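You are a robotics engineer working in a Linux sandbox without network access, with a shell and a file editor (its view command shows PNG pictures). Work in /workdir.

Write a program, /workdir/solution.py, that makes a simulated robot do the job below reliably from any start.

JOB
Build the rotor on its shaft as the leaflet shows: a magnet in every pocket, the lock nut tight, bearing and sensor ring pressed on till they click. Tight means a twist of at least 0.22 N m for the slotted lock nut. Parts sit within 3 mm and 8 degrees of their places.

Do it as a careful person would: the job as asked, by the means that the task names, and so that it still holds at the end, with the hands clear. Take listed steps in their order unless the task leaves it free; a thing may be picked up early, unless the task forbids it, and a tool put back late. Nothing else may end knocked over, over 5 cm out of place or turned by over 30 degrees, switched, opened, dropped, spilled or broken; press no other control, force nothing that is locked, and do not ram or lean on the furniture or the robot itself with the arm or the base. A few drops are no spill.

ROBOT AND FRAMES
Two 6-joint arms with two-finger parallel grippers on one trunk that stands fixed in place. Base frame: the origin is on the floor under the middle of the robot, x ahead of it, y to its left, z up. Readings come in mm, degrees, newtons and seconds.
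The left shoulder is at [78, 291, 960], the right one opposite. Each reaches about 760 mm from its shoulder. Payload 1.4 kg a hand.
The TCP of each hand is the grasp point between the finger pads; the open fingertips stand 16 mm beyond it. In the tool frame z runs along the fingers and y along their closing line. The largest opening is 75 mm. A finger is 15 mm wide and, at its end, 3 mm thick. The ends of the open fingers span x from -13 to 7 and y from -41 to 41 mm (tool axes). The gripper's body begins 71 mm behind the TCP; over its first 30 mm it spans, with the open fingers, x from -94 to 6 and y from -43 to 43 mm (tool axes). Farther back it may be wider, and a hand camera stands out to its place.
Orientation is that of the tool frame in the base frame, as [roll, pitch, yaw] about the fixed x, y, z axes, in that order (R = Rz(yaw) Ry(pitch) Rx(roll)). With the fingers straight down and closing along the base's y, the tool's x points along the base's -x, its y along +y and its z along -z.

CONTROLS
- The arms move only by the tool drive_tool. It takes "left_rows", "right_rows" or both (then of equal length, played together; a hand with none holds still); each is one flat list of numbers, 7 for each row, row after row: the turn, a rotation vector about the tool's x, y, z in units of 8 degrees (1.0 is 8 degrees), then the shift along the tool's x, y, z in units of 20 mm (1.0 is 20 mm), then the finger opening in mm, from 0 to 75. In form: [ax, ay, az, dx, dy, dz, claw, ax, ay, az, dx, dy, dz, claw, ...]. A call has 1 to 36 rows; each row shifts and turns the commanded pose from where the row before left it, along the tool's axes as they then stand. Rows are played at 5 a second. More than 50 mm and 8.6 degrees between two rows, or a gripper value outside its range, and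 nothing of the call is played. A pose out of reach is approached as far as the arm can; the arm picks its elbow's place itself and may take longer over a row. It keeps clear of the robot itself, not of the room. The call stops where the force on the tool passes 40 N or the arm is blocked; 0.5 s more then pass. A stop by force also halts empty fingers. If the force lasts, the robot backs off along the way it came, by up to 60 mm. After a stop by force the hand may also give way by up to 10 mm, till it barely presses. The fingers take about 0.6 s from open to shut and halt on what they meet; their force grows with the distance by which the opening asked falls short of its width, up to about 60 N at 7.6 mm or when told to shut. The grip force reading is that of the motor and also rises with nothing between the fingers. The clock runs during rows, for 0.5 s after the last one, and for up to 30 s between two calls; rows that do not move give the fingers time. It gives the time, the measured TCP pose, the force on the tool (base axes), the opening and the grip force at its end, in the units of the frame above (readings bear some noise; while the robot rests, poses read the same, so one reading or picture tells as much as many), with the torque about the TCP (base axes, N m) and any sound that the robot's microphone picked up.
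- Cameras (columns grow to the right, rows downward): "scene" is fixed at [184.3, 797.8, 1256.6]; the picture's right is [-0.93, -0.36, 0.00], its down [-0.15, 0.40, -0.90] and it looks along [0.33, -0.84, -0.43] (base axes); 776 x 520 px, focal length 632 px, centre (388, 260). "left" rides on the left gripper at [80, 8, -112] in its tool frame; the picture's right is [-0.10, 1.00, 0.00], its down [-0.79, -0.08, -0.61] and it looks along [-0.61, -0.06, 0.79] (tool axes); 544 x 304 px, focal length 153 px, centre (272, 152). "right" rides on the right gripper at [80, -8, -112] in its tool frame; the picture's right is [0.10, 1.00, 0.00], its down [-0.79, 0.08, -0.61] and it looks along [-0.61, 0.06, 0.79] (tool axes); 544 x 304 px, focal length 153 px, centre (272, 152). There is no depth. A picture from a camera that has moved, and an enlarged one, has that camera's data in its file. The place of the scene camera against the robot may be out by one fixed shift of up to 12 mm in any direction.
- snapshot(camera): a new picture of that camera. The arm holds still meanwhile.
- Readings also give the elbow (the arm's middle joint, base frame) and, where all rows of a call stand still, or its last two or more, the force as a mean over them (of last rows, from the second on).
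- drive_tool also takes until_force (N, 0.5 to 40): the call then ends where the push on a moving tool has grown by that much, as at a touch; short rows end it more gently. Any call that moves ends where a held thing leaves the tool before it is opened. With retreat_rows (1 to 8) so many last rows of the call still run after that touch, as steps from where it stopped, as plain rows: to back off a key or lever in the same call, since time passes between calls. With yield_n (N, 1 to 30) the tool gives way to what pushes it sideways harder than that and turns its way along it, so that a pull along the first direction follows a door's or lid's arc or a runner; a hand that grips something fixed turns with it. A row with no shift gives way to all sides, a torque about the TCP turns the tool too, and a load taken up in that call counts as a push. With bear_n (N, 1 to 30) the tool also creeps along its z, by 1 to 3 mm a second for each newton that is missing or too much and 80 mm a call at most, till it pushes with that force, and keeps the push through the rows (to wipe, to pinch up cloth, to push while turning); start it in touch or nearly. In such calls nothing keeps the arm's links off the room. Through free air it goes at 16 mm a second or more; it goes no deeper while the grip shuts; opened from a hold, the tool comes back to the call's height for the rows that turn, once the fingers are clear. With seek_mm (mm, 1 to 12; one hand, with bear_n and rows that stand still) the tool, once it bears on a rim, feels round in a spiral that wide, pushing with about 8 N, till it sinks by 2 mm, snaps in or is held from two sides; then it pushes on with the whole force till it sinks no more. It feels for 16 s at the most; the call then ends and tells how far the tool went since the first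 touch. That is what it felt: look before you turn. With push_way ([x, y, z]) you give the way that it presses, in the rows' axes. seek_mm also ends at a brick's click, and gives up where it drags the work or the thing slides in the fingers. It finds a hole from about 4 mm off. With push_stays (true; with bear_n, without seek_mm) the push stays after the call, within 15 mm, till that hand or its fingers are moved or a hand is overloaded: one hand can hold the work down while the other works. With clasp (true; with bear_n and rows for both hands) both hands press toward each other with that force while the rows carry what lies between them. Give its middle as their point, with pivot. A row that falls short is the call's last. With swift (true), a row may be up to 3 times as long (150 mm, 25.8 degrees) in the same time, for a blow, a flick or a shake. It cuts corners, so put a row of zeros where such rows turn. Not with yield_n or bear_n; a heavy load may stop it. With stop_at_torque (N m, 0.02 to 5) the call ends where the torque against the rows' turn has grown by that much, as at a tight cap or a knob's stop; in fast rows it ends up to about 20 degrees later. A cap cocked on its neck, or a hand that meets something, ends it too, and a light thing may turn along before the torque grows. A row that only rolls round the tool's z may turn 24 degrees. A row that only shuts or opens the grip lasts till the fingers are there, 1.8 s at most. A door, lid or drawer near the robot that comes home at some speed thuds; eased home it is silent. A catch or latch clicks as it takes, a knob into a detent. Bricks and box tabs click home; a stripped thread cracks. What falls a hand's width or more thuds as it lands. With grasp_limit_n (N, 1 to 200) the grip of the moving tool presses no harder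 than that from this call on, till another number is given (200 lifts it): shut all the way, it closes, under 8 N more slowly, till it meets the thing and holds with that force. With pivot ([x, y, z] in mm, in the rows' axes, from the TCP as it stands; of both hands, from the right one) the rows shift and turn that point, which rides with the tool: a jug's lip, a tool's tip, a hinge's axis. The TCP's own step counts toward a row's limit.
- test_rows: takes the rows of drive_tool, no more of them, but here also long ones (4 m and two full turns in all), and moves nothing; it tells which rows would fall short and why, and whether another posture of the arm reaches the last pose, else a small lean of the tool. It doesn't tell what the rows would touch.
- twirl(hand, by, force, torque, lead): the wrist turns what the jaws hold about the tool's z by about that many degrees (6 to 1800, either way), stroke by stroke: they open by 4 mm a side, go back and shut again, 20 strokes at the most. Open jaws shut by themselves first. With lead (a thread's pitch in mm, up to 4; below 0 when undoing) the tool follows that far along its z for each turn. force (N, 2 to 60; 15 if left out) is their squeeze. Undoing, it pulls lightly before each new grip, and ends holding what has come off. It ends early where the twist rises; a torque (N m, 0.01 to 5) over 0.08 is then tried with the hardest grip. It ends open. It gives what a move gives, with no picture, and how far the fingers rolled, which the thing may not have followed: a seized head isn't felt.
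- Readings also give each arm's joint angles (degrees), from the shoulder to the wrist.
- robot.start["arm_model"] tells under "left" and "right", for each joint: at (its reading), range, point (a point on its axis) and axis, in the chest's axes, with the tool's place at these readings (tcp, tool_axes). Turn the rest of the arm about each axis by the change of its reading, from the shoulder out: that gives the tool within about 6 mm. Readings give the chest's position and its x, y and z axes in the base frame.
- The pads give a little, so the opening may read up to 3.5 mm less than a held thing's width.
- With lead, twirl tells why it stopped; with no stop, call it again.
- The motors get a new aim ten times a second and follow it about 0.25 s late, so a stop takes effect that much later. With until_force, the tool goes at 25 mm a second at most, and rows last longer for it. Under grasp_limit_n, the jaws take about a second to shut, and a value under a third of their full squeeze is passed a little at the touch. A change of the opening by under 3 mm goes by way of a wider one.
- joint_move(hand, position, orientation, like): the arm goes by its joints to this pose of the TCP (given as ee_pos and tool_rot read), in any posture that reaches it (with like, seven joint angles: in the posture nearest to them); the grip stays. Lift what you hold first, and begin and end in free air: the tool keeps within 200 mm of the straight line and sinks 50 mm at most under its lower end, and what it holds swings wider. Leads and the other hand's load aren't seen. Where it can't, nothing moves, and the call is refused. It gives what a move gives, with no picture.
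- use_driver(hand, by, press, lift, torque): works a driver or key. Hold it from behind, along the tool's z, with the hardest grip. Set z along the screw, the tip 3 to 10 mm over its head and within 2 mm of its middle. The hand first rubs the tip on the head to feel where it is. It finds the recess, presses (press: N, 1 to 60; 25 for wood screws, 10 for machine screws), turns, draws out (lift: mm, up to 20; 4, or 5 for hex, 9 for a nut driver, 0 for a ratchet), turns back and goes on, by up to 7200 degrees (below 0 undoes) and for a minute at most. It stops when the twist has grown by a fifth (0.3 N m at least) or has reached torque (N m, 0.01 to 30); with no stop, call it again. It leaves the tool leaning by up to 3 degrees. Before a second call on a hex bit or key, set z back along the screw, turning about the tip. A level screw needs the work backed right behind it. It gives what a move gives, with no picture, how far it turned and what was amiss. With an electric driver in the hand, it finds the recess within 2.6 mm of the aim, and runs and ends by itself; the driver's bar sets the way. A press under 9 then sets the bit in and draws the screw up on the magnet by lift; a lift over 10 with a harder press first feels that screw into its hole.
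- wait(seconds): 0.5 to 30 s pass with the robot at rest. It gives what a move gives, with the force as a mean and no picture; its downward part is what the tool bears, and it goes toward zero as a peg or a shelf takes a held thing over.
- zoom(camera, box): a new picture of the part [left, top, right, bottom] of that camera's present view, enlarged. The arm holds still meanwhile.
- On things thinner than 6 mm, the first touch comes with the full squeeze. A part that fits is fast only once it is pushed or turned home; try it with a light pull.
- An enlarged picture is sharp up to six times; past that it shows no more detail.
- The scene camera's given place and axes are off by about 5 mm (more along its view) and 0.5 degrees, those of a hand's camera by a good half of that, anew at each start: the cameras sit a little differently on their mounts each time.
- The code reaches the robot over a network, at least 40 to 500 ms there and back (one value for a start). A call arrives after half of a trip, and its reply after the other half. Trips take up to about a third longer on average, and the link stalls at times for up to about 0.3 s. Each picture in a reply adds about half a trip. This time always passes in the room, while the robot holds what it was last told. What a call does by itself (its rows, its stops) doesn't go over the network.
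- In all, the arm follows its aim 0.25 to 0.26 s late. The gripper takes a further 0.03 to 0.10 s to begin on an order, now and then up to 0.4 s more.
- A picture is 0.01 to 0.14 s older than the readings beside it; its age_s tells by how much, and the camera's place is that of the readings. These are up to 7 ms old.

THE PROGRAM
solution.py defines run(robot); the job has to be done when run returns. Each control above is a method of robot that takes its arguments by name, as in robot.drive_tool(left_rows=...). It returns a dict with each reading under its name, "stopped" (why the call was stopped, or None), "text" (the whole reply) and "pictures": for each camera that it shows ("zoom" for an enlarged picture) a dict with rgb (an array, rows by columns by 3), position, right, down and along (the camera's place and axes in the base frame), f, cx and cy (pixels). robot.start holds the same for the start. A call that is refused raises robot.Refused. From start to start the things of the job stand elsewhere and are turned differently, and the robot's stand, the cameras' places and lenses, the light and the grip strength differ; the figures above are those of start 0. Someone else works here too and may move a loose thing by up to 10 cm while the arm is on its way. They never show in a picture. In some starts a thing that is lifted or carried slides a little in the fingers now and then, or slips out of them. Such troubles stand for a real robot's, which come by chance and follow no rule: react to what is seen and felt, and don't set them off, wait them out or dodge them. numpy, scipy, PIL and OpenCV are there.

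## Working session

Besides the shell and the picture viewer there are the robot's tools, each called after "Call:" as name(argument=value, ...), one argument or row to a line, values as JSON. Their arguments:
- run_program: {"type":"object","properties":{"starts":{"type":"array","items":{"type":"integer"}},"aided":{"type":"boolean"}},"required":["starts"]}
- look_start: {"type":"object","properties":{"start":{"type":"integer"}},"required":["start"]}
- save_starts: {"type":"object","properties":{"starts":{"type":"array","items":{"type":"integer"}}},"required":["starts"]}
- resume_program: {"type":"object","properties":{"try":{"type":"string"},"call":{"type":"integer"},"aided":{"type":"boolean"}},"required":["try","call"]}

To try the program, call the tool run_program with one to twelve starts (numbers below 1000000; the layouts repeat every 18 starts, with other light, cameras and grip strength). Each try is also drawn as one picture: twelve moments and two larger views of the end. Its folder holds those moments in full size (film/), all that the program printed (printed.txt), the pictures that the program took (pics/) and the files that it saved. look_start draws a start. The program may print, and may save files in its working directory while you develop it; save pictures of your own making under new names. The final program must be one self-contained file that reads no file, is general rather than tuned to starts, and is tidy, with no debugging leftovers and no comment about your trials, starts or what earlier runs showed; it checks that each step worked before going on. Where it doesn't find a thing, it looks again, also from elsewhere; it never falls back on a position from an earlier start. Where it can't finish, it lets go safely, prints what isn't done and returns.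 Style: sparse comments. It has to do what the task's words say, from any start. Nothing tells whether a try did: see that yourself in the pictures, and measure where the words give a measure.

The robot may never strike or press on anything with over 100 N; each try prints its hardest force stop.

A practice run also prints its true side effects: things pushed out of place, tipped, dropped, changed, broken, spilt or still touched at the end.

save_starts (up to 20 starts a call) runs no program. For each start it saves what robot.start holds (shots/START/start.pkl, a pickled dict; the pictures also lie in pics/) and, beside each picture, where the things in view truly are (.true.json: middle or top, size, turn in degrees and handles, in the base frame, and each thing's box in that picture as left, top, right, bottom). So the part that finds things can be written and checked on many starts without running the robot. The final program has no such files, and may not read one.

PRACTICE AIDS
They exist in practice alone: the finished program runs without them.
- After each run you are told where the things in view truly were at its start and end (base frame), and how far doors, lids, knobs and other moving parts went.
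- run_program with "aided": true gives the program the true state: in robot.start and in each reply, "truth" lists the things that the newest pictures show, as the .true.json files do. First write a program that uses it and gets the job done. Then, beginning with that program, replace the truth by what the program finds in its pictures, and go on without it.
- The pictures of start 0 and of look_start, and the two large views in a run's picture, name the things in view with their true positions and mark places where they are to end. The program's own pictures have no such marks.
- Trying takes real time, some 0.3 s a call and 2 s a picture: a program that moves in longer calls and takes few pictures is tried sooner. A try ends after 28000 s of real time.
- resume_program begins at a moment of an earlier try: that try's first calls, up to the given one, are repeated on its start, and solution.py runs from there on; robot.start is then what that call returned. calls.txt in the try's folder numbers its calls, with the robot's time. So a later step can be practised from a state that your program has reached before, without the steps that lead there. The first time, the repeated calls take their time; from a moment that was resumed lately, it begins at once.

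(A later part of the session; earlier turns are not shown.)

```bash
cd /workdir; cat src/k_fallen.py; cat src/l_run.py
```

```text
# ---------------------------------------------------------------- things that have fallen or been moved

ATTITUDES = [rot_z(yaw) @ rot_y(pitch) @ rot_x(roll)
             for pitch, step in ((0, 15), (15, 15), (30, 15), (45, 15), (60, 30), (75, 45), (90, 180))
             for roll in range(0, 180, step) for yaw in range(0, 360 if pitch % 90 else 180, 15)]
TIPS = [twist([0, 0, 0, *rot_z(a)[:2, 0] * tilt, 0]) for tilt in (8, 16, 25, 35) for a in range(0, 360, 30)]
HOLES = {"tray": [apply(M, lattice((-3, 3), (-9, 9), [TRAY_HEIGHT - M[2, 3]])) for M in TRAY_SLOTS],
         "stack": [rim[:, :3] for rim in pocket_rims(26)]}
STANCES = (-41, 56)
SURE = 0.68


def strangeness(view, parts, leaflet):
    """For each pixel, how unlike the level face under it (table, tray, base or stack) it is; low on other known things."""
    logs = np.log(cv2.GaussianBlur(view.rgb, (0, 0), 1.0) + 8)
    colour = np.dstack([logs.mean(2), logs[..., 0] - logs[..., 1], logs[..., 2] - logs[..., 1]])
    known, table = 0, 1
    faces = np.full(colour.shape[:2], table, np.uint8)

    def paint(M, points, label, grow=1):
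        P = apply(M, points)
        if (apply(inv(view.camera), P)[:, 2] > 10).all():
            hull = cv2.convexHull(view.project(P).clip(-9999, 9999).astype(np.int32))
            cv2.fillConvexPoly(faces, hull, label)
            cv2.polylines(faces, [hull], True, known, grow)

    paint(leaflet, Leaflet.face.corners, known, 5)
    solids = [(part, solid, solid.points()) for part in parts for solid in part.shape.solids]
    for label, (part, solid, P) in enumerate(sorted(solids, key=lambda s: apply(s[0].pose, s[2])[:, 2].max()), 2):
        paint(part.pose, P, known, 6)
        if np.ptp(P[:, 0]) > 50:
            paint(part.pose, P[P[:, 2] > P[:, 2].max() - 0.1], label, 6)
            for hole in HOLES.get(part.kind, []):
                paint(part.pose, hole, known, 3)
    for hand, M in view.blockers[:1]:
        for hull, shift in hand.pieces:
            paint(M, hull.corners + shift, known, 6)
    strange = np.ones(faces.shape, np.float32)
    for label in np.unique(faces[faces != known]):
        mask = (faces == label) & (colour[..., 1] < -0.1 if label == table else True)
        if mask.sum() > 300:
            unlike = norm((colour - np.median(colour[mask], 0)) / [0.5 if label == table else 0.25, 0.09, 0.09], axis=2)
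            strange = np.where((faces == label) | (label == table), np.minimum(strange, (unlike - 0.5) * 1.5), strange)
    return np.where(faces == known, strange.clip(0, 0.4), strange.clip(0, 1)).astype(np.float32)


def gleam(views, maps, M, blockers):
    """How strange a magnet at this pose looks; a face that mirrors the ground counts for little."""
    normals = np.repeat(np.vstack([np.eye(3), -np.eye(3)]), 27, 0)
    inner = np.tile(lattice(*[(-0.6, 0, 0.6)] * 3), (6, 1))
    P = apply(M, np.where(normals, normals, inner) * MAGNET_SIZE / 2 + MAGNET_MIDDLE)
    areas, normals = 1 / (abs(normals) @ MAGNET_SIZE), normals @ M[:3, :3].T
    total = np.array([0.0, 1e-6])
    for view, strange in zip(views, maps):
        rays, uv = P - view.camera[:3, 3], view.project(P)
        facing = -(rays * normals).sum(1)
        weights = areas * facing.clip(0) / norm(rays, axis=1) * np.where(rays[:, 2] + 2 * facing * normals[:, 2] > 0, 1, 0.1)
        weights *= view.inside(uv) & ~view.blocked(P, view.blockers + blockers, 0)
        total += weights @ view.sample(strange, uv), weights.sum()
    return total[0] / total[1]


def strange_places(views, maps, P, blockers):
    """Those of the points round which all the views show something strange."""
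    total, count = np.zeros(len(P)), np.zeros(len(P))
    for view, strange in zip(views, maps):
        uv, blur = view.project(P), 4 * view.f / norm(P.mean(0) - view.camera[:3, 3])
        seen = view.inside(uv) & ~view.blocked(P, view.blockers + blockers, 0)
        total += seen * np.log(np.concatenate([view.sample(cv2.GaussianBlur(strange, (0, 0), blur), part)
                                               for part in np.array_split(uv, len(uv) // 30000 + 1)]) + 0.05)
        count += seen
    score = np.exp(total / np.maximum(count, 1)) * (count >= 2) * (0.7 + 0.1 * count)
    for _ in range(4):
        best = P[score.argmax()]
        if score.max() > 0.45:
            yield P[(norm(P - best, axis=1) < 12) & (score > 0.85 * score.max())].mean(0)
        score[norm(P[:, :2] - best[:2], axis=1) < 16] = 0


def magnet_guesses(views, maps, centre):
    """The poses near this centre whose edges suit all the views best."""
    offsets, tables = lattice(range(-7, 8), range(-7, 8), range(-9, 10)), []
    for view, strange in zip(views, maps):
        uv, k = view.project(centre[None])[0], 1.6 * norm(centre - view.camera[:3, 3]) / view.f
        if view.inside(uv):
            warp = np.c_[k * np.eye(2), 63.5 - k * (uv - 0.5)]
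            rgb = cv2.warpAffine(cv2.GaussianBlur(view.rgb, (0, 0), 0.35 / k), warp, (128, 128), borderMode=cv2.BORDER_REPLICATE)
            cx, cy = 64 + k * (view.centre - uv)
            small = View({"rgb": rgb, "f": view.f * k, "cx": cx, "cy": cy}, view.camera)
            edges = np.array(small.responses()) * (0.3 + 0.7 * cv2.dilate(cv2.warpAffine(strange, warp, (128, 128)), None))
            windows = np.lib.stride_tricks.sliding_window_view(np.pad(edges, ((0, 0), (24, 24), (24, 24))), (49, 49), (1, 2))
            tables.append((small, windows, (small.project(centre + offsets) - 40).round().astype(int).clip(0, 48)))
    guesses = []
    for R in ATTITUDES:
        M, total = frame(centre, R) @ frame(-MAGNET_MIDDLE), np.zeros(len(offsets))
        for small, windows, shifts in tables:
            uv, n, _, _ = small.trace(SHAPES["magnet"], M)
            bins = np.round(np.arctan2(n[::2, 1], n[::2, 0]) * 8 / math.pi).astype(int) % 8
            total += windows[bins, uv[::2, 1].astype(int), uv[::2, 0].astype(int)].mean(0)[shifts[:, 1], shifts[:, 0]]
        guesses.append((total.max(), frame(offsets[total.argmax()]) @ M))
    return [M for _, M in sorted(guesses, key=lambda g: -g[0])[:25]]


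def agreement(views, shape, M, sigma, blockers, least=0):
    """Fits a pose to all the views; gives the share of edges that each, taken alone, bears out, their surplus and the pose."""
    M = refine(views, shape, M, M, sigma, blockers, (7, 5, 3, 3)).pose
    fits = [refine([view], shape, M, M, [0.7, 0.7, 0.7, 1, 1, 1], blockers, (3, 2, 2)) for view in views]
    matched, count = sum(f.score * f.count for f in fits), max(least, 1, sum(f.count for f in fits))
    return matched / count, matched - 0.45 * count, M


def supported(P, parts):
    """Whether a body with these surface points could rest so, on the table or on the parts."""
    gaps = [(P[:, 2] - TABLE, 3.5)] + [(solid.distance(apply(inv(p.pose), P)), 10 if p.kind in HOLES else 3.5)
                                       for p in parts for solid in p.shape.solids]
    feet = (P - P.mean(0))[np.min([gap for gap, _ in gaps], 0) < 2.5] @ np.array([rot_z(a)[0] for a in range(0, 360, 30)]).T
    return all(gap.min() > -deepest for gap, deepest in gaps) and feet.max(0, initial=-99).min() > -4


def stance_of(grip):
    """The lean at which the hand would hold the part upright."""
    return math.degrees(math.atan2(-grip[0, 2], -grip[2, 2]))


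def stands(grip, leeway=0.0):
    return abs(grip[1, 2]) < 0.5 and STANCES[0] - leeway < stance_of(grip) < STANCES[1] + leeway


def bases(part, grip):
    """Frames, in the held part's axes, on which it can rest."""
    middle, across = UP * part.shape.height / 2, np.cross(grip[1, :3], UP)
    axes = np.eye(3) if part.kind == "magnet" else np.array([UP, across / norm(across)])
    for up in np.vstack([axes, -axes]):
        yield frame(middle + up * ((part.shape.cloud() - middle) @ up).min(), Rotation.align_vectors([up], [UP])[0].as_matrix())


class Tidier(Finisher):

    def views_of(self, arm, spot, radius, sides=(-50, 0, 50)):
        """Pictures of a spot from several sides, made to agree about a tray that lies there."""
        cloud, views, out = self.obstacles(), [], bearing_from(arm.side, spot)
        floor = min(self.floor(spot), TABLE + self.top())
        trays = [t for t in self.all("tray") if not t.lost and norm(t.spot - spot) < 110]
        stations = sorted(itertools.product(range(30, 250, 15), (5, 20, 35), (95, 140, 185)), key=lambda s: s[0] + 3 * s[1] + s[2])
        for turn in sides:
            for back, lean, height in stations:
                M = frame([*spot, floor + height] - rot_z(out + turn)[:, 0] * back, leaning(out + turn, lean))
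                if margin(arm.solve(M)) > 3 and self.clearance(M, 75, cloud) > 14:
                    self.travel(arm, arm.solve(M), 75)
                    views.append(self.look(arm.side, padded(np.array([[*spot, TABLE + 10], [*spot, floor + 15]]), radius)))
                    break
        for view, tray in itertools.product(views, trays[:1]):
            seen = self.sight_tray(view, tray, 12)
            if seen is not None and view is views[0]:
                self.move_tray(tray, seen)
            elif seen is not None:
                view.camera = tray.pose @ inv(seen) @ view.camera
        return views

    def guess_magnet(self, magnet, views, spot, span):
        """The likeliest pose of a loose magnet near the spot, after its score."""
        near = [p for p in self.standing() if norm(p.spot - spot) < 190]
        blockers, maps = [(p.shape, p.pose) for p in near], [strangeness(view, near, self.leaflet) for view in views]

        def rated(M, sigma, bonus=0.0):
            score, _, M = agreement(views, magnet.shape, M, sigma, blockers, 200)
            vain = sum(norm(apply(M, MAGNET_MIDDLE) - earlier) < 5 for earlier in magnet.finds)
            return score * gleam(views, maps, M, blockers) + bonus - 0.05 * vain, M

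        def rested(M):
            k = np.argmax(abs(M[2, :3]))
            middle, R = apply(M, MAGNET_MIDDLE), rot(np.degrees(np.cross(M[:3, k], UP * np.sign(M[2, k])))) @ M[:3, :3]
            return frame([*middle[:2], self.floor(middle[:2]) + MAGNET_SIZE[k] / 2], R) @ frame(-MAGNET_MIDDLE)

        slots = [tray.pose @ slot for tray in near if tray.kind == "tray" for slot in TRAY_SLOTS]
        slots = [M for M in slots if all(norm(p.spot - M[:2, 3]) > 5 for p in near if p.kind == "magnet")]
        options = [(rated(M, [0.6, 0.6, 0.5, 3, 4, 2], 0.1)[0], M) for M in slots]
        top = int(self.top()) if norm(spot - self.fixture.spot) < 80 else 12
        across = range(-span, span + 1, 3)
        grid = lattice(across, across, [*range(2, 33, 3), *range(top - 1, top + 16, 3)]) + [*spot, TABLE]
        grid = grid[self.off_table(grid[:, :2]) < -3]
        for centre in strange_places(views, maps, grid, blockers) if len(grid) else ():
            if any(score > SURE for score, _ in options):
                break
            loose = [rated(M, [3, 3, 3, 10, 10, 10]) for M in magnet_guesses(views, maps, centre)]
            lying = [rested(M) for _, M in sorted(loose, key=lambda o: -o[0])[:8]]
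            loose += [rated(M, spread(M, 3, 0.7, 0.3, 10), 0.08) for M in lying]
            options += [(score, M) for score, M in loose if supported(apply(M, magnet.shape.cloud()), near)]
        return max(options, key=lambda o: o[0], default=(0, None))

    def guess_round(self, part, views, spot, span):
        """The likeliest pose of a round part near the spot, after its score: upright, on its side, upside down or aslant."""
        shape, blockers = part.shape, self.blockers()
        on_side = frame(UP * shape.radius, rot_y(90)) @ frame(-UP * shape.height / 2)
        rests = [(np.eye(4), shape.symmetry), (on_side, 360)] + [(turned_over(shape.height), 360)] * (part.kind == "stack")
        starts = [(upright(*spot, z) @ rest, span, [inv(rest) @ turn @ rest for turn in turns(period or 8, 8)])
                  for z in {TABLE, min(self.floor(spot), TABLE + 26)} for rest, period in rests]
        if norm(spot - self.fixture.spot) < 45:
            starts += [(self.fixture.pose @ frame(UP * z), 4, turns(shape.symmetry, 8)) for z in np.arange(self.top(), SHAFT_TOP + 2, 5)]
        least = 0.5 * len(shape.fixed)
        fits = [locate(view, shape, M, spread(M, reach, 3, 1, 8), reach, variants, blockers, 5)
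                for view in views[::2] for M, reach, variants in starts]
        options = [agreement(views, shape, f.pose, spread(f.pose, 5, 4, 1, 4), blockers, least) for f in fits]
        score, evidence, M = max(options, key=lambda o: o[1])
        for view in views:
            tipped = locate(view, shape, M, [6, 6, 6, 6, 6, 8], 12, TIPS + (turns(shape.symmetry, 8) or []), blockers, 6)
            other = agreement(views, shape, tipped.pose, [5, 5, 5, 5, 5, 5], blockers, least)
            if other[0] > score + 0.08 and other[1] > evidence:
                score, evidence, M = other
        return score + 0.55 - LEAST_SCORE.get(part.kind, 0.62), M

    def examine(self, arm, part, spot, least):
        """Looks for a lost part near the spot. A doubtful find counts only if closer views from other sides repeat it."""
        guess, size = (self.guess_magnet, 10) if part.kind == "magnet" else (self.guess_round, part.shape.radius)
        before = None
        for span, sides in ((54, (-50, 0, 50)), (21, (-75, -25, 25, 75)), (21, (-60, 0, 60))):
            views = self.views_of(arm, spot, 0.8 * span + size, sides)
            score, M = guess(part, views, spot, span) if views else (0, None)
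            note("GUESS" if before is None else "AGAIN", part.kind, score, M is not None and (Part(part.kind, M).middle, M[2, :3]))
            if score < least - 0.05:
                return False
            points = apply(M, part.shape.cloud())
            if score > SURE or before is not None and score > least and cKDTree(before).query(points)[0].max() < 4:
                self.note_found(part, part.turned_up(M))
                return True
            before, spot = points, points.mean(0)[:2]
        return False

    def note_found(self, part, pose):
        part.pose = pose if tilt_of(pose) > 5 else levelled(pose, pose[2, 3])
        part.finds.append(part.middle)
        note("FOUND", part.kind, part.middle, pose[2, :3])
        for tray in self.all("tray"):
            if part.kind == "magnet" and (abs(apply(inv(tray.pose), part.middle)[:2]) < [52, 80]).all():
                part.tray, part.slot = tray, inv(tray.pose) @ part.pose
        at = inv(self.fixture.pose) @ part.pose
        if part.kind in ("disc", "stack") and norm(at[:2, 3]) < 5 and at[2, 3] < self.top() + 1.5 and not part.askew:
            part.pose, part.built = self.fixture.pose @ frame(UP * self.top()), True

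    def leads(self, part):
        """Spots at which to look for a lost part, the likeliest first."""
        def by_distance(spots):
            return sorted(spots, key=lambda spot: norm(spot - part.spot))

        yield part.spot
        size, votes = 8 if part.kind == "magnet" else part.shape.radius, []
        for k, camera in enumerate(self.viewpoints()):
            if k == 0:
                for arm in self.arms.values():
                    self.park(arm)
            votes.append(self.strays(camera))
            stray = (np.min(votes, 0) < 0) & (np.sum(votes, 0) < 0) & (self.off_table(GRID) < -4)
            yield from by_distance(peaks(annulus_mean(stray.astype(np.float32), 0, size), 0.4, 45))
            if k == 2:
                places = [apply(t.pose, [0, y, 0])[:2] for t in self.all("tray") for y in (-35, 35)]
                yield from by_distance(places + [self.fixture.spot + rot_z(a)[:2, 0] * 45 for a in range(0, 360, 90)])

    def find_tray(self, tray):
        magnets = [m for m in self.parts if m.tray is tray]
        self.parts = [p for p in self.parts if p not in magnets]
        try:
            pose = next((M for camera in self.viewpoints() for M in self.search(camera, "tray", self.look(camera))), None)
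        finally:
            self.parts += magnets
        if pose is not None:
            turn = wrap(yaw_of(pose) - yaw_of(tray.pose), 180)
            self.move_tray(tray, upright(*pose[:2, 3], TABLE, yaw_of(tray.pose) + turn))
        return pose is not None

    def find(self, part, least):
        if part.kind == "tray":
            return self.find_tray(part)
        if part.kind == "magnet" and norm(part.spot - self.fixture.spot) < 45 and self.all("stack", True):
            stack, arm = self.top_stack(), min(self.arms.values(), key=self.parked)
            for k in stack.empty:
                if self.filled(arm, stack, k):
                    self.note_filled(part, stack, k)
                    return True
        examined = []
        for spot in self.leads(part):
            if all(norm(spot - other) > 15 for other in examined):
                examined.append(spot)
                arms = sorted(self.arms.values(), key=lambda arm: norm(spot - SHOULDER[arm.side][:2]))
                if any(self.examine(arm, part, spot, least) for arm in arms[:2 if norm(spot - self.fixture.spot) < 60 else 1]):
                    return True
        return False

    def holds(self, part, pose, cloud, standing_only=False):
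        """Ways to take a part in any attitude with a level closing line, each with the part's pose foot first."""
        shape, usual = part.shape, GRIPS[part.kind]
        middle, lowest = apply(pose, UP * shape.height / 2), apply(pose, shape.cloud())[:, 2].min()
        if part.kind == "magnet":
            axes = [(pose[:3, k], MAGNET_SIZE[k]) for k in range(3) if abs(pose[2, k]) < 0.6]
        else:
            axes = [(rot_z(a)[:, 0], usual.width) for a in range(0, 180, 15)] + [(np.cross(UP, pose[:3, 2]), usual.width)]
            axes = [(axis, width) for axis, width in axes if abs(axis @ pose[:3, 2]) < 0.1 * norm(axis)]
        for (axis, width), sign, lean in itertools.product(axes, (1, -1), range(10, 61, 5)):
            heading = math.degrees(math.atan2(-sign * axis[0], sign * axis[1]))
            R = leaning(heading, lean)
            M = part.turned_up(pose, -R[:, 2])
            at_once = stands(R.T @ M[:3, :3])
            if not at_once and (standing_only or part.kind != "magnet" and lean < 45):
                continue
            corner = apply(M, UP * (usual.height + 3)) if at_once and part.kind == "magnet" else middle
            x, y, z = (np.r_[corner[:2], max(corner[2] - 3.5, lowest - 0.3)] - M[:3, 3]) @ rot_z(heading)
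            grip = usual._replace(width=width, opening=min(75, width + 14), height=z, setback=-x, aside=y)
            for arm in self.arms.values():
                way = Way(0, arm, lean, grip, heading)
                cost = self.strain(arm, hand_at(M, way), heading, HOVER)
                if cost < math.inf:
                    cost += self.crowding(raised(hand_at(M, way), 1.5), grip.opening, cloud, -0.5)
                    cost += max(0.0, -30 - stance_of(R.T @ M[:3, :3])) / 5 if at_once else 20 - lean / 10
                    yield way._replace(cost=cost + 40 * axis[2] ** 2 + repeats(way, part.tried)), M

    def put_aside(self, arm):
        """Stands the held part on a clear spot; one that is held badly for that is laid where it can be taken better."""
        part, cloud = arm.held, self.obstacles()
        rests = [None] if stands(arm.grip, 4) else [b for b in bases(part, arm.grip) if stands(arm.grip @ b, 8)]
        options = [(math.inf, None, None)]
        for spot, heading, base in itertools.product(self.free_spots(part), range(0, 360, 15), rests):
            place = upright(*spot, TABLE, heading)
            M = place @ inv(headed(arm.grip if base is None else arm.grip @ base))
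            cost = self.strain(arm, M, heading, 35)
            if cost < math.inf:
                cost += self.crowding(raised(M, 3), min(arm.width + 14, 75), cloud, -3)
                if base is not None:
                    cost += min((way.cost for way, _ in self.holds(part, M @ arm.grip, cloud, True)), default=50)
            options.append((cost, place, base))
        cost, place, base = min(options, key=lambda o: o[0])
        if cost == math.inf:
            raise Trouble(f"there is no room to put a {part.kind} down")
        note("ASIDE", cost, untwist(place), base is not None, stance_of(arm.grip))
        self.set_down(arm, place, base)

    def set_right(self, part):
        way, pose = min(self.holds(part, part.pose, self.obstacles(part)), key=lambda o: o[0].cost, default=(None, None))
        if way is None or way.cost == math.inf:
            part.lose()
            raise Trouble(f"a {part.kind} has fallen where no hand can take it")
        note("HOLD", way.cost, way.arm.side, way[2:])
        part.pose = pose
        if part.tray:
            part.slot = inv(part.tray.pose) @ pose
        if self.approach(part, way):
            self.grab(part, way)
            self.put_aside(way.arm)

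    def clear_early(self):
        """Moves parts away that could hardly be taken once the rotor stands on the shaft."""
        rotor = apply(self.fixture.pose, Cylinder(29, COLLAR, THREAD_START).points())
        for part in self.parts:
            if part.kind in GRIPS and not (part.built or part.tray) and norm(part.spot - self.fixture.spot) < 200:
                self.drag_clear(part)
                later = self.ways(part.kind, part.pose, np.vstack([self.obstacles(part), rotor]))
                now = min(self.ways_out(part).values(), key=lambda way: way.cost, default=None)
                if now and cheapest(later) > now.cost + 5:
                    note("EARLY", part.kind)
                    way = self.approach(part, now)
                    if way:
                        self.grab(part, way)
                        self.put_aside(way.arm)

    def free_hands(self):
        for arm in self.arms.values():
            if not self.parked(arm):
                if not arm.held and arm.width > 0.8:
                    arm.send([arm.rest()] * 3, [min(75.0, max(arm.width + 14, 27))] * 3)
                arm.rise(self.headroom((arm.pose @ arm.grip if arm.held else arm.pose)[:3, 3]))
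            if arm.held:
                self.put_aside(arm)

    def tidy(self):
        """After a trouble: frees the hands, finds what is lost, and sets right what has fallen over."""
        self.free_hands()
        for part in list(self.parts):
            if part.lost and not (self.find(part, 0.44) or self.find(part, 0.34)):
                raise Hopeless(f"a {part.kind} was not found again")
            part.lost = False
        for part in self.parts * 4:
            if part.askew and not part.built and part.kind != "tray":
                self.set_right(part)


# ---------------------------------------------------------------- the job

class Job(Tidier):

    def steps_left(self):
        """What remains to be done, in the leaflet's order, as name and action."""
        discs, stacks = len(self.all("disc", True)), self.all("stack", True)
        empty = [len(stack.empty) for stack in sorted(stacks, key=lambda p: p.pose[2, 3])] + [6, 6]
        steps = [("lower disc", discs < 1, lambda: self.add_keyed("disc")),
                 ("lower stack", len(stacks) < 1, lambda: self.add_keyed("stack")),
                 (f"{empty[0]} lower magnets", empty[0], self.add_magnet),
                 ("upper stack", len(stacks) < 2, lambda: self.add_keyed("stack")),
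                 (f"{empty[1]} upper magnets", empty[1], self.add_magnet),
                 ("upper disc", discs < 2, lambda: self.add_keyed("disc")),
                 ("lock nut", not self.all("nut", True), self.start_nut),
                 ("tightening the nut", not self.tight, self.tighten_nut),
                 ("bearing", not self.all("bearing", True), lambda: self.press_on("bearing")),
                 ("sensor ring", not self.all("ring", True), lambda: self.press_on("ring"))]
        return [(name, action) for name, left, action in steps if left]

    def build(self):
        troubles = 0
        while self.steps_left():
            try:
                if troubles:
                    self.tidy()
                if len(self.built()) == 1:
                    self.clear_early()
                for name, action in self.steps_left()[:1]:
                    note("STEP", name)
                    action()
                troubles = 0
            except Exception as trouble:
                note("TROUBLE", trouble)
                troubles += 1
                if troubles > 9 or isinstance(trouble, Hopeless):
                    raise

    def withdraw(self):
        try:
            self.free_hands()
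            if self.fixture:
                arm = min(self.arms.values(), key=self.parked)
                self.travel(arm, next(self.lookouts(arm), self.park_joints(arm)))
        except Exception as trouble:
            print("While withdrawing:", trouble)


def run(robot):
    job = Job(robot)
    try:
        job.survey()
        job.build()
    except Exception as trouble:
        print("Stopped:", trouble)
    job.withdraw()
    left = [name for name, _ in job.steps_left()]
    print("Not done: " + ", ".join(left) if left else "The rotor is built.")
```

```bash
cd /workdir; cat dev/drops.py; echo ------; cat dev/full.py; echo ------; cat dev/wrap.py; cat dev/build.sh; cat dev/final.py
```

```text
import sys;sys.path.insert(0,'/workdir/dev')
from wrap import *
from rotor import *
import rotor as R,random,copy
LIMIT=1500;ORDER='stack magnet nut magnet disc magnet stack magnet bearing magnet ring magnet stack magnet magnet magnet'
class Enough(BaseException): pass
NAMES={'stack':'stack','magnet':'blank','nut':'nut','disc':'disc','bearing':'bearing','ring':'sensor'}
def truths(b,part):
    """true things of this kind that are no other known part"""
    others=[p for p in b.parts if p.kind==part.kind and p is not part]
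    seen={}
    for c in S.calls:
        if c[0]>S.since:
            for t in c[3].get('truth') or []:
                if NAMES[part.kind] in t['name'] and min([norm(p.middle-t['centre']) for p in others]+[99])>9: seen[0]=t
    t=seen.get(0)
    return t and (t['centre'],t['tilt'],t['foot_top_z'])
def saving(name):
    f=getattr(Tidier,name)
    def g(b,part,views,spot,span):
        os.makedirs('cases',exist_ok=True);vs=[copy.copy(v) for v in views]
        for v in vs: v.rgb=v.rgb.astype('uint8');v._responses=None
        P(open(f'cases/{S.n}.pkl','wb')).dump((b,part,vs,spot,span,truths(b,part),S.drop))
        R.locate=S.locate
        try: return f(b,part,views,spot,span)
        finally: R.locate=S.hooked;log('TRUE',truths(b,part),'spot',spot.round())
    setattr(Tidier,name,g)
def recover(job,part):
    for k in range(5):
        try: job.tidy();return True
        except Hopeless as t: log('HOPELESS',t);return False
        except Exception as t: R.note('TROUBLE',t)
    log('HOPELESS many troubles');return False
def body(robot):
    job=Job(robot);S.bench=job;S.since=0;S.drop=0;res=[]
    rnd=random.Random(int(abs(robot.start['left_ee_pos'][1])*10))
    if not hasattr(Tidier,'sv'): Tidier.sv=1;saving('guess_magnet');saving('guess_round');S.hooked=R.locate
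    def nt(*a):
        log(*a)
        if a[0]=='TROUBLE' and not isinstance(a[1],Trouble): log('CRASH',traceback.format_exc())
        if a[0] in('TROUBLE','GUESS') and time.time()-S.t0>LIMIT+400: raise Enough()
    R.note=nt
    order=ORDER.split();k=rnd.randrange(len(order));order=order[k:]+order[:k]
    try:
        job.survey();job.clear_early();job.add_keyed('disc');job.add_keyed('stack')
        for kind in order*3:
            if time.time()-S.t0>LIMIT: break
            if not job.all(kind) or kind=='magnet' and not job.top_stack().empty: continue
            log('STEP drop',kind,'| real %.0f'%(time.time()-S.t0));checkpoint(job)
            try:
                if kind=='magnet':
                    part,k,ways=job.next_magnet(job.top_stack(),job.top_stack().empty);way=job.fetch(part,ways);arm=way.arm
                    goal=arm.solve(raised(tipped_at(facing(mouth_of(job.top_stack().pose,k),way),way.grip,-3),22)@inv(arm.facing))
                else:
                    part=job.all(kind)[0];way=job.fetch(part,job.ways_onto_shaft(kind));arm=way.arm
                    goal=arm.solve(job.fixture.pose@upright(0,0,SHAFT_TOP+16,0 if kind in GRIP_ANGLES else way.heading-yaw_of(job.fixture.pose))@inv(arm.grip if kind in GRIP_ANGLES else arm.facing))
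                t=rnd.uniform(-.15,1.1);fol=arm.follow
                if t>0:
                    arm.follow=lambda path,**k: fol(path[:max(1,int(len(path)*t))],**k)
                    try: job.travel(arm,goal) if job.parked(arm.other) else (job.park(arm.other),job.travel(arm,goal))
                    finally: del arm.follow
                log('INJECT',kind,(arm.pose@arm.grip)[:3,3].round(),'t %.2f'%t);S.drop=S.n
                robot.drive_tool(**{arm.side+'_rows':[0,0,0,0,0,0,min(75,arm.width+5)]*2})
                arm.send([arm.aim]*5)
                log('NOT DROPPED')
            except Trouble as t: log('TROUBLE',t)
            S.since=S.n;checkpoint(job);t0=time.time()
            ok=recover(job,part)
            if ok:
                S.since=S.n;job.look('scene',padded(part.outer_points(),30));tr=truths(job,part)
                log('CHECK',kind,'built' if part.built else '',part.middle.round(),tr,'%.0fs'%(time.time()-t0))
                if kind=='magnet' and not part.built:
                    for k in range(4):
                        al=job.all;job.all=lambda kd,built=False: [] if (kd,built)==('stack',False) else [part] if (kd,built)==('magnet',False) else al(kd,built)
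                        try: nm=job.next_magnet(job.top_stack(),job.top_stack().empty)
                        finally: del job.all
                        job.next_magnet=lambda *a: nm
                        try: job.add_magnet()
                        except Trouble as t: log('TROUBLE',t)
                        finally: del job.next_magnet
                        if part.built or not recover(job,part) or part.built: break
                    ok=part.built;log('USED',ok)
            res.append(kind[0]+'-+'[ok])
            if not ok:
                job.parts.remove(part)
                for a in job.arms.values():
                    if a.held: a.unload();a.fingers(75)
    except Enough: print('time')
    print(*res)
def run(robot):
    if not hasattr(S,'locate'): S.locate=R.locate
    main(robot,body)
------
import sys;sys.path.insert(0,'/workdir/dev')
from wrap import *
from rotor import *
import rotor as R,random
LIMIT=3600;P_LIFT=0.0;P_CARRY=0.0;KINDS=None
class Enough(BaseException): pass
def inject():
    rnd=random.Random(int(abs(S.robot.start['left_ee_pos'][1])*10))
    def drop(arm):
        log('INJECT',arm.held.kind,(arm.pose@arm.grip)[:3,3])
        arm.robot.drive_tool(**{arm.side+'_rows':[0,0,0,0,0,0,min(75,arm.width+5)]*2})
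        arm.send([arm.aim]*5)
    rise=Arm.rise;route=Bench.follow_route
    def on(arm): return arm.held and (KINDS is None or arm.held.kind in KINDS) and not getattr(S,'tidying',0)
    def r2(arm,by):
        rise(arm,by)
        if on(arm) and rnd.random()<P_LIFT: drop(arm)
    def f2(b,arm,goal,opening=None):
        if on(arm) and rnd.random()<P_CARRY:
            t=rnd.uniform(.2,1);q=arm.joints*(1-t)+goal*t
            while arm.pose_at(q)[2,3]<915 and t<.99 and norm(arm.pose_at(q)[:2,3]-b.fixture.spot)<150: q[1]-=1
            route(b,arm,q);drop(arm)
        route(b,arm,goal,opening)
    tidy=Tidier.tidy
    def t2(b):
        S.tidying=1
        try: tidy(b)
        finally: S.tidying=0
    if not hasattr(Arm,'injected'): Arm.rise=r2;Bench.follow_route=f2;Tidier.tidy=t2;Arm.injected=1
def body(robot):
    job=Job(robot);S.bench=job
    if P_LIFT+P_CARRY: inject()
    def nt(*a):
        if a[0] in('STEP','TROUBLE'):
            log(*a,'| real %.0f sim %.0f'%(time.time()-S.t0,max([c[3].get('time_s',-1) for c in S.calls[-9:]])))
            checkpoint(job)
            if a[0]=='TROUBLE':
                S.troubles.append(f'{S.n}:{a[1]}')
                if not isinstance(a[1],(Trouble,Hopeless)): log('CRASH',traceback.format_exc());print('CRASH',repr(a[1])[:80])
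            if time.time()-S.t0>LIMIT: raise Enough()
        else: log(*a)
    R.note=nt;S.troubles=[]
    try:
        job.survey();job.build()
    except (Trouble,Hopeless,robot.Refused) as t: print('Stopped:',t);log('STOPPED',t)
    except Enough: print('time');R.note=log
    job.withdraw()
    print([n for n,_ in job.steps_left()][:2],len(S.troubles),'troubles')
def run(robot): main(robot,body)
------
"""dev harness: logs calls, draws fits, keeps checkpoints"""
import sys,os,time,pickle,json,traceback,io,glob
sys.path.insert(0,'/workdir');sys.path.insert(0,'/workdir/dev')
import numpy as np,cv2
import rotor
np.set_printoptions(precision=2,suppress=True,linewidth=220)
class S: n=0;log=None;calls=[];t0=0;bench=None;robot=None;truth=None;k=0;trail=[]
def log(*a):
    print(f'[{S.n}]',*a,file=S.log,flush=True)
class Proxy:
    def __init__(s,r): s._r=r;s.start=r.start;s.Refused=r.Refused
    def __getattr__(s,name):
        if name.startswith('_'): raise AttributeError(name)
        f=getattr(s._r,name)
        def call(**k):
            t=time.time();S.n+=1
            try:r=f(**k)
            except Exception as e: log('REFUSED',name,e);raise
            e={a:b for a,b in r.items() if a!='pictures'}
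            if r.get('pictures'): e['pictures']={c:{a:b for a,b in p.items() if a!='rgb'} for c,p in r['pictures'].items()}
            if r.get('truth'): S.truth=r['truth']
            S.calls.append((S.n,name,k,e,time.time()-t))
            if r.get('heard'): log('HEARD',r['heard'])
            if r.get('stopped') or 'reach' in r.get('text','') or 'ound' in r.get('text',''): log('TEXT',name,r.get('stopped'),'|',' / '.join(l for l in r['text'].split('\n') if not l.startswith(('left_','right_','chest','time_s')))[:400])
            return r
        return call
class P(pickle.Pickler):
    def persistent_id(s,o):
        if isinstance(o,Proxy):return 'robot'
        if isinstance(o,rotor.Shape) and name_of(o)!='Shape': return name_of(o)
class U(pickle.Unpickler):
    def persistent_load(s,i): return S.robot if i=='robot' else rotor.FIXTURE if i=='fixture' else rotor.SHAPES[i] if i in rotor.SHAPES else getattr(rotor,i)
def checkpoint(b,tag=''):
    os.makedirs('ck',exist_ok=True);P(open(f'ck/{S.n}.pkl','wb')).dump(b);log('CHECKPOINT',tag,'real %.0f'%(time.time()-S.t0))
def restore(run,n):
    S.n=n;b=U(open(glob.glob(f'/workdir/runs/{run}*/ck/{n}.pkl')[0],'rb')).load()
    l,r=b.arms['left'],b.arms['right'];l.other,r.other=r,l
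    for a in (l,r): a.__dict__.setdefault('clicked',False)
    for p in b.parts: p.__dict__.setdefault('lost',False);p.__dict__.setdefault('tried',[])
    b.__class__=rotor.Job
    return b
def draw(view,items,k=2):
    im=cv2.resize(np.clip(view.rgb,0,255).astype('uint8'),None,fx=k,fy=k,interpolation=cv2.INTER_CUBIC)
    for shape,M,bl,col in items:
        for a in view.trace(shape,M,bl)[0]: cv2.circle(im,(int(a[0]*k),int(a[1]*k)),1,col,-1)
    return im
def name_of(shape): return 'fixture' if shape is rotor.FIXTURE else ([k for k,v in rotor.SHAPES.items() if v is shape]+[k for k,v in vars(rotor).items() if v is shape]+[type(shape).__name__])[0]
def hook():
    loc=rotor.locate
    def locate(view,shape,prior,sigma,span,variants=None,blockers=(),keep=3):
        f=loc(view,shape,prior,sigma,span,variants,blockers,keep)
        log('  fit',name_of(shape),'%.2f'%f.score,f.count,rotor.untwist(np.linalg.inv(prior)@f.pose))
        view.__dict__.setdefault('drawn',{})[name_of(shape),tuple((f.pose[:3,3]/15).round())]=(shape,f.pose,blockers,(255,0,0) if f.score>.5 else (255,255,0))
        os.makedirs('fit',exist_ok=True);cv2.imwrite(f'fit/{view.__dict__.setdefault("num",S.n)}.jpg',draw(view,view.drawn.values())[...,::-1],[1,85])
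        S.k+=1;P(open(f'fit/{view.num}_{S.k}.pkl','wb')).dump((dict(f=view.f,cx=view.centre[0],cy=view.centre[1]),view.camera,view.blockers,shape,prior,sigma,span,variants,blockers,keep,f))
        return f
    rotor.locate=locate;rotor.note=log
    fol=rotor.Arm.follow
    def follow(s,path,*a,**k):
        q0=s.joints;r=fol(s,path,*a,**k);g=np.atleast_2d(path)[-1]
        S.trail.append((s.side,s.q.copy(),s.aim-s.q+s.sag(s.q),s.way.copy(),s.joints-q0,s.weight,k.get('learn',True)));log('  mv',s.side[0],'dq',(g-q0).round(1),'err',s.joints-g,'mm',s.pose[:3,3]-s.pose_at(g)[:3,3]);return r
    rotor.Arm.follow=follow
def main(robot,body):
    S.log=open('log.txt','w');S.t0=time.time();S.robot=Proxy(robot);S.n=0;S.calls=[]
    if not getattr(rotor,'hooked',0): hook();rotor.hooked=1
    try: body(S.robot)
    except Exception: t=traceback.format_exc();log(t);print(t[-150:])
    pickle.dump(S.trail,open('trail.pkl','wb'));S.trail=[];pickle.dump(S.calls,open('calls.pkl','wb'));print('calls',S.n,'real %.0f'%(time.time()-S.t0),'in calls %.0f'%sum(c[4] for c in S.calls))
cat /workdir/src/*.py > /workdir/rotor.py
"""rotor.py without the note() hook -> solution.py"""
import ast,re
src=open('/workdir/rotor.py').read();lines=src.split('\n');kill=set()
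for n in ast.walk(ast.parse(src)):
    if isinstance(n,ast.Expr) and isinstance(n.value,ast.Call) and getattr(n.value.func,'id','')=='note': kill|=set(range(n.lineno,n.end_lineno+1))
    if isinstance(n,ast.FunctionDef) and n.name=='note': kill|=set(range(n.lineno,n.end_lineno+3))
out='\n'.join(l for i,l in enumerate(lines,1) if i not in kill).rstrip()+'\n'
ast.parse(out);assert not re.search(r'\bnote\(',out)
open('/workdir/solution.py','w').write(out);print(len(out.split('\n')),'lines')
```

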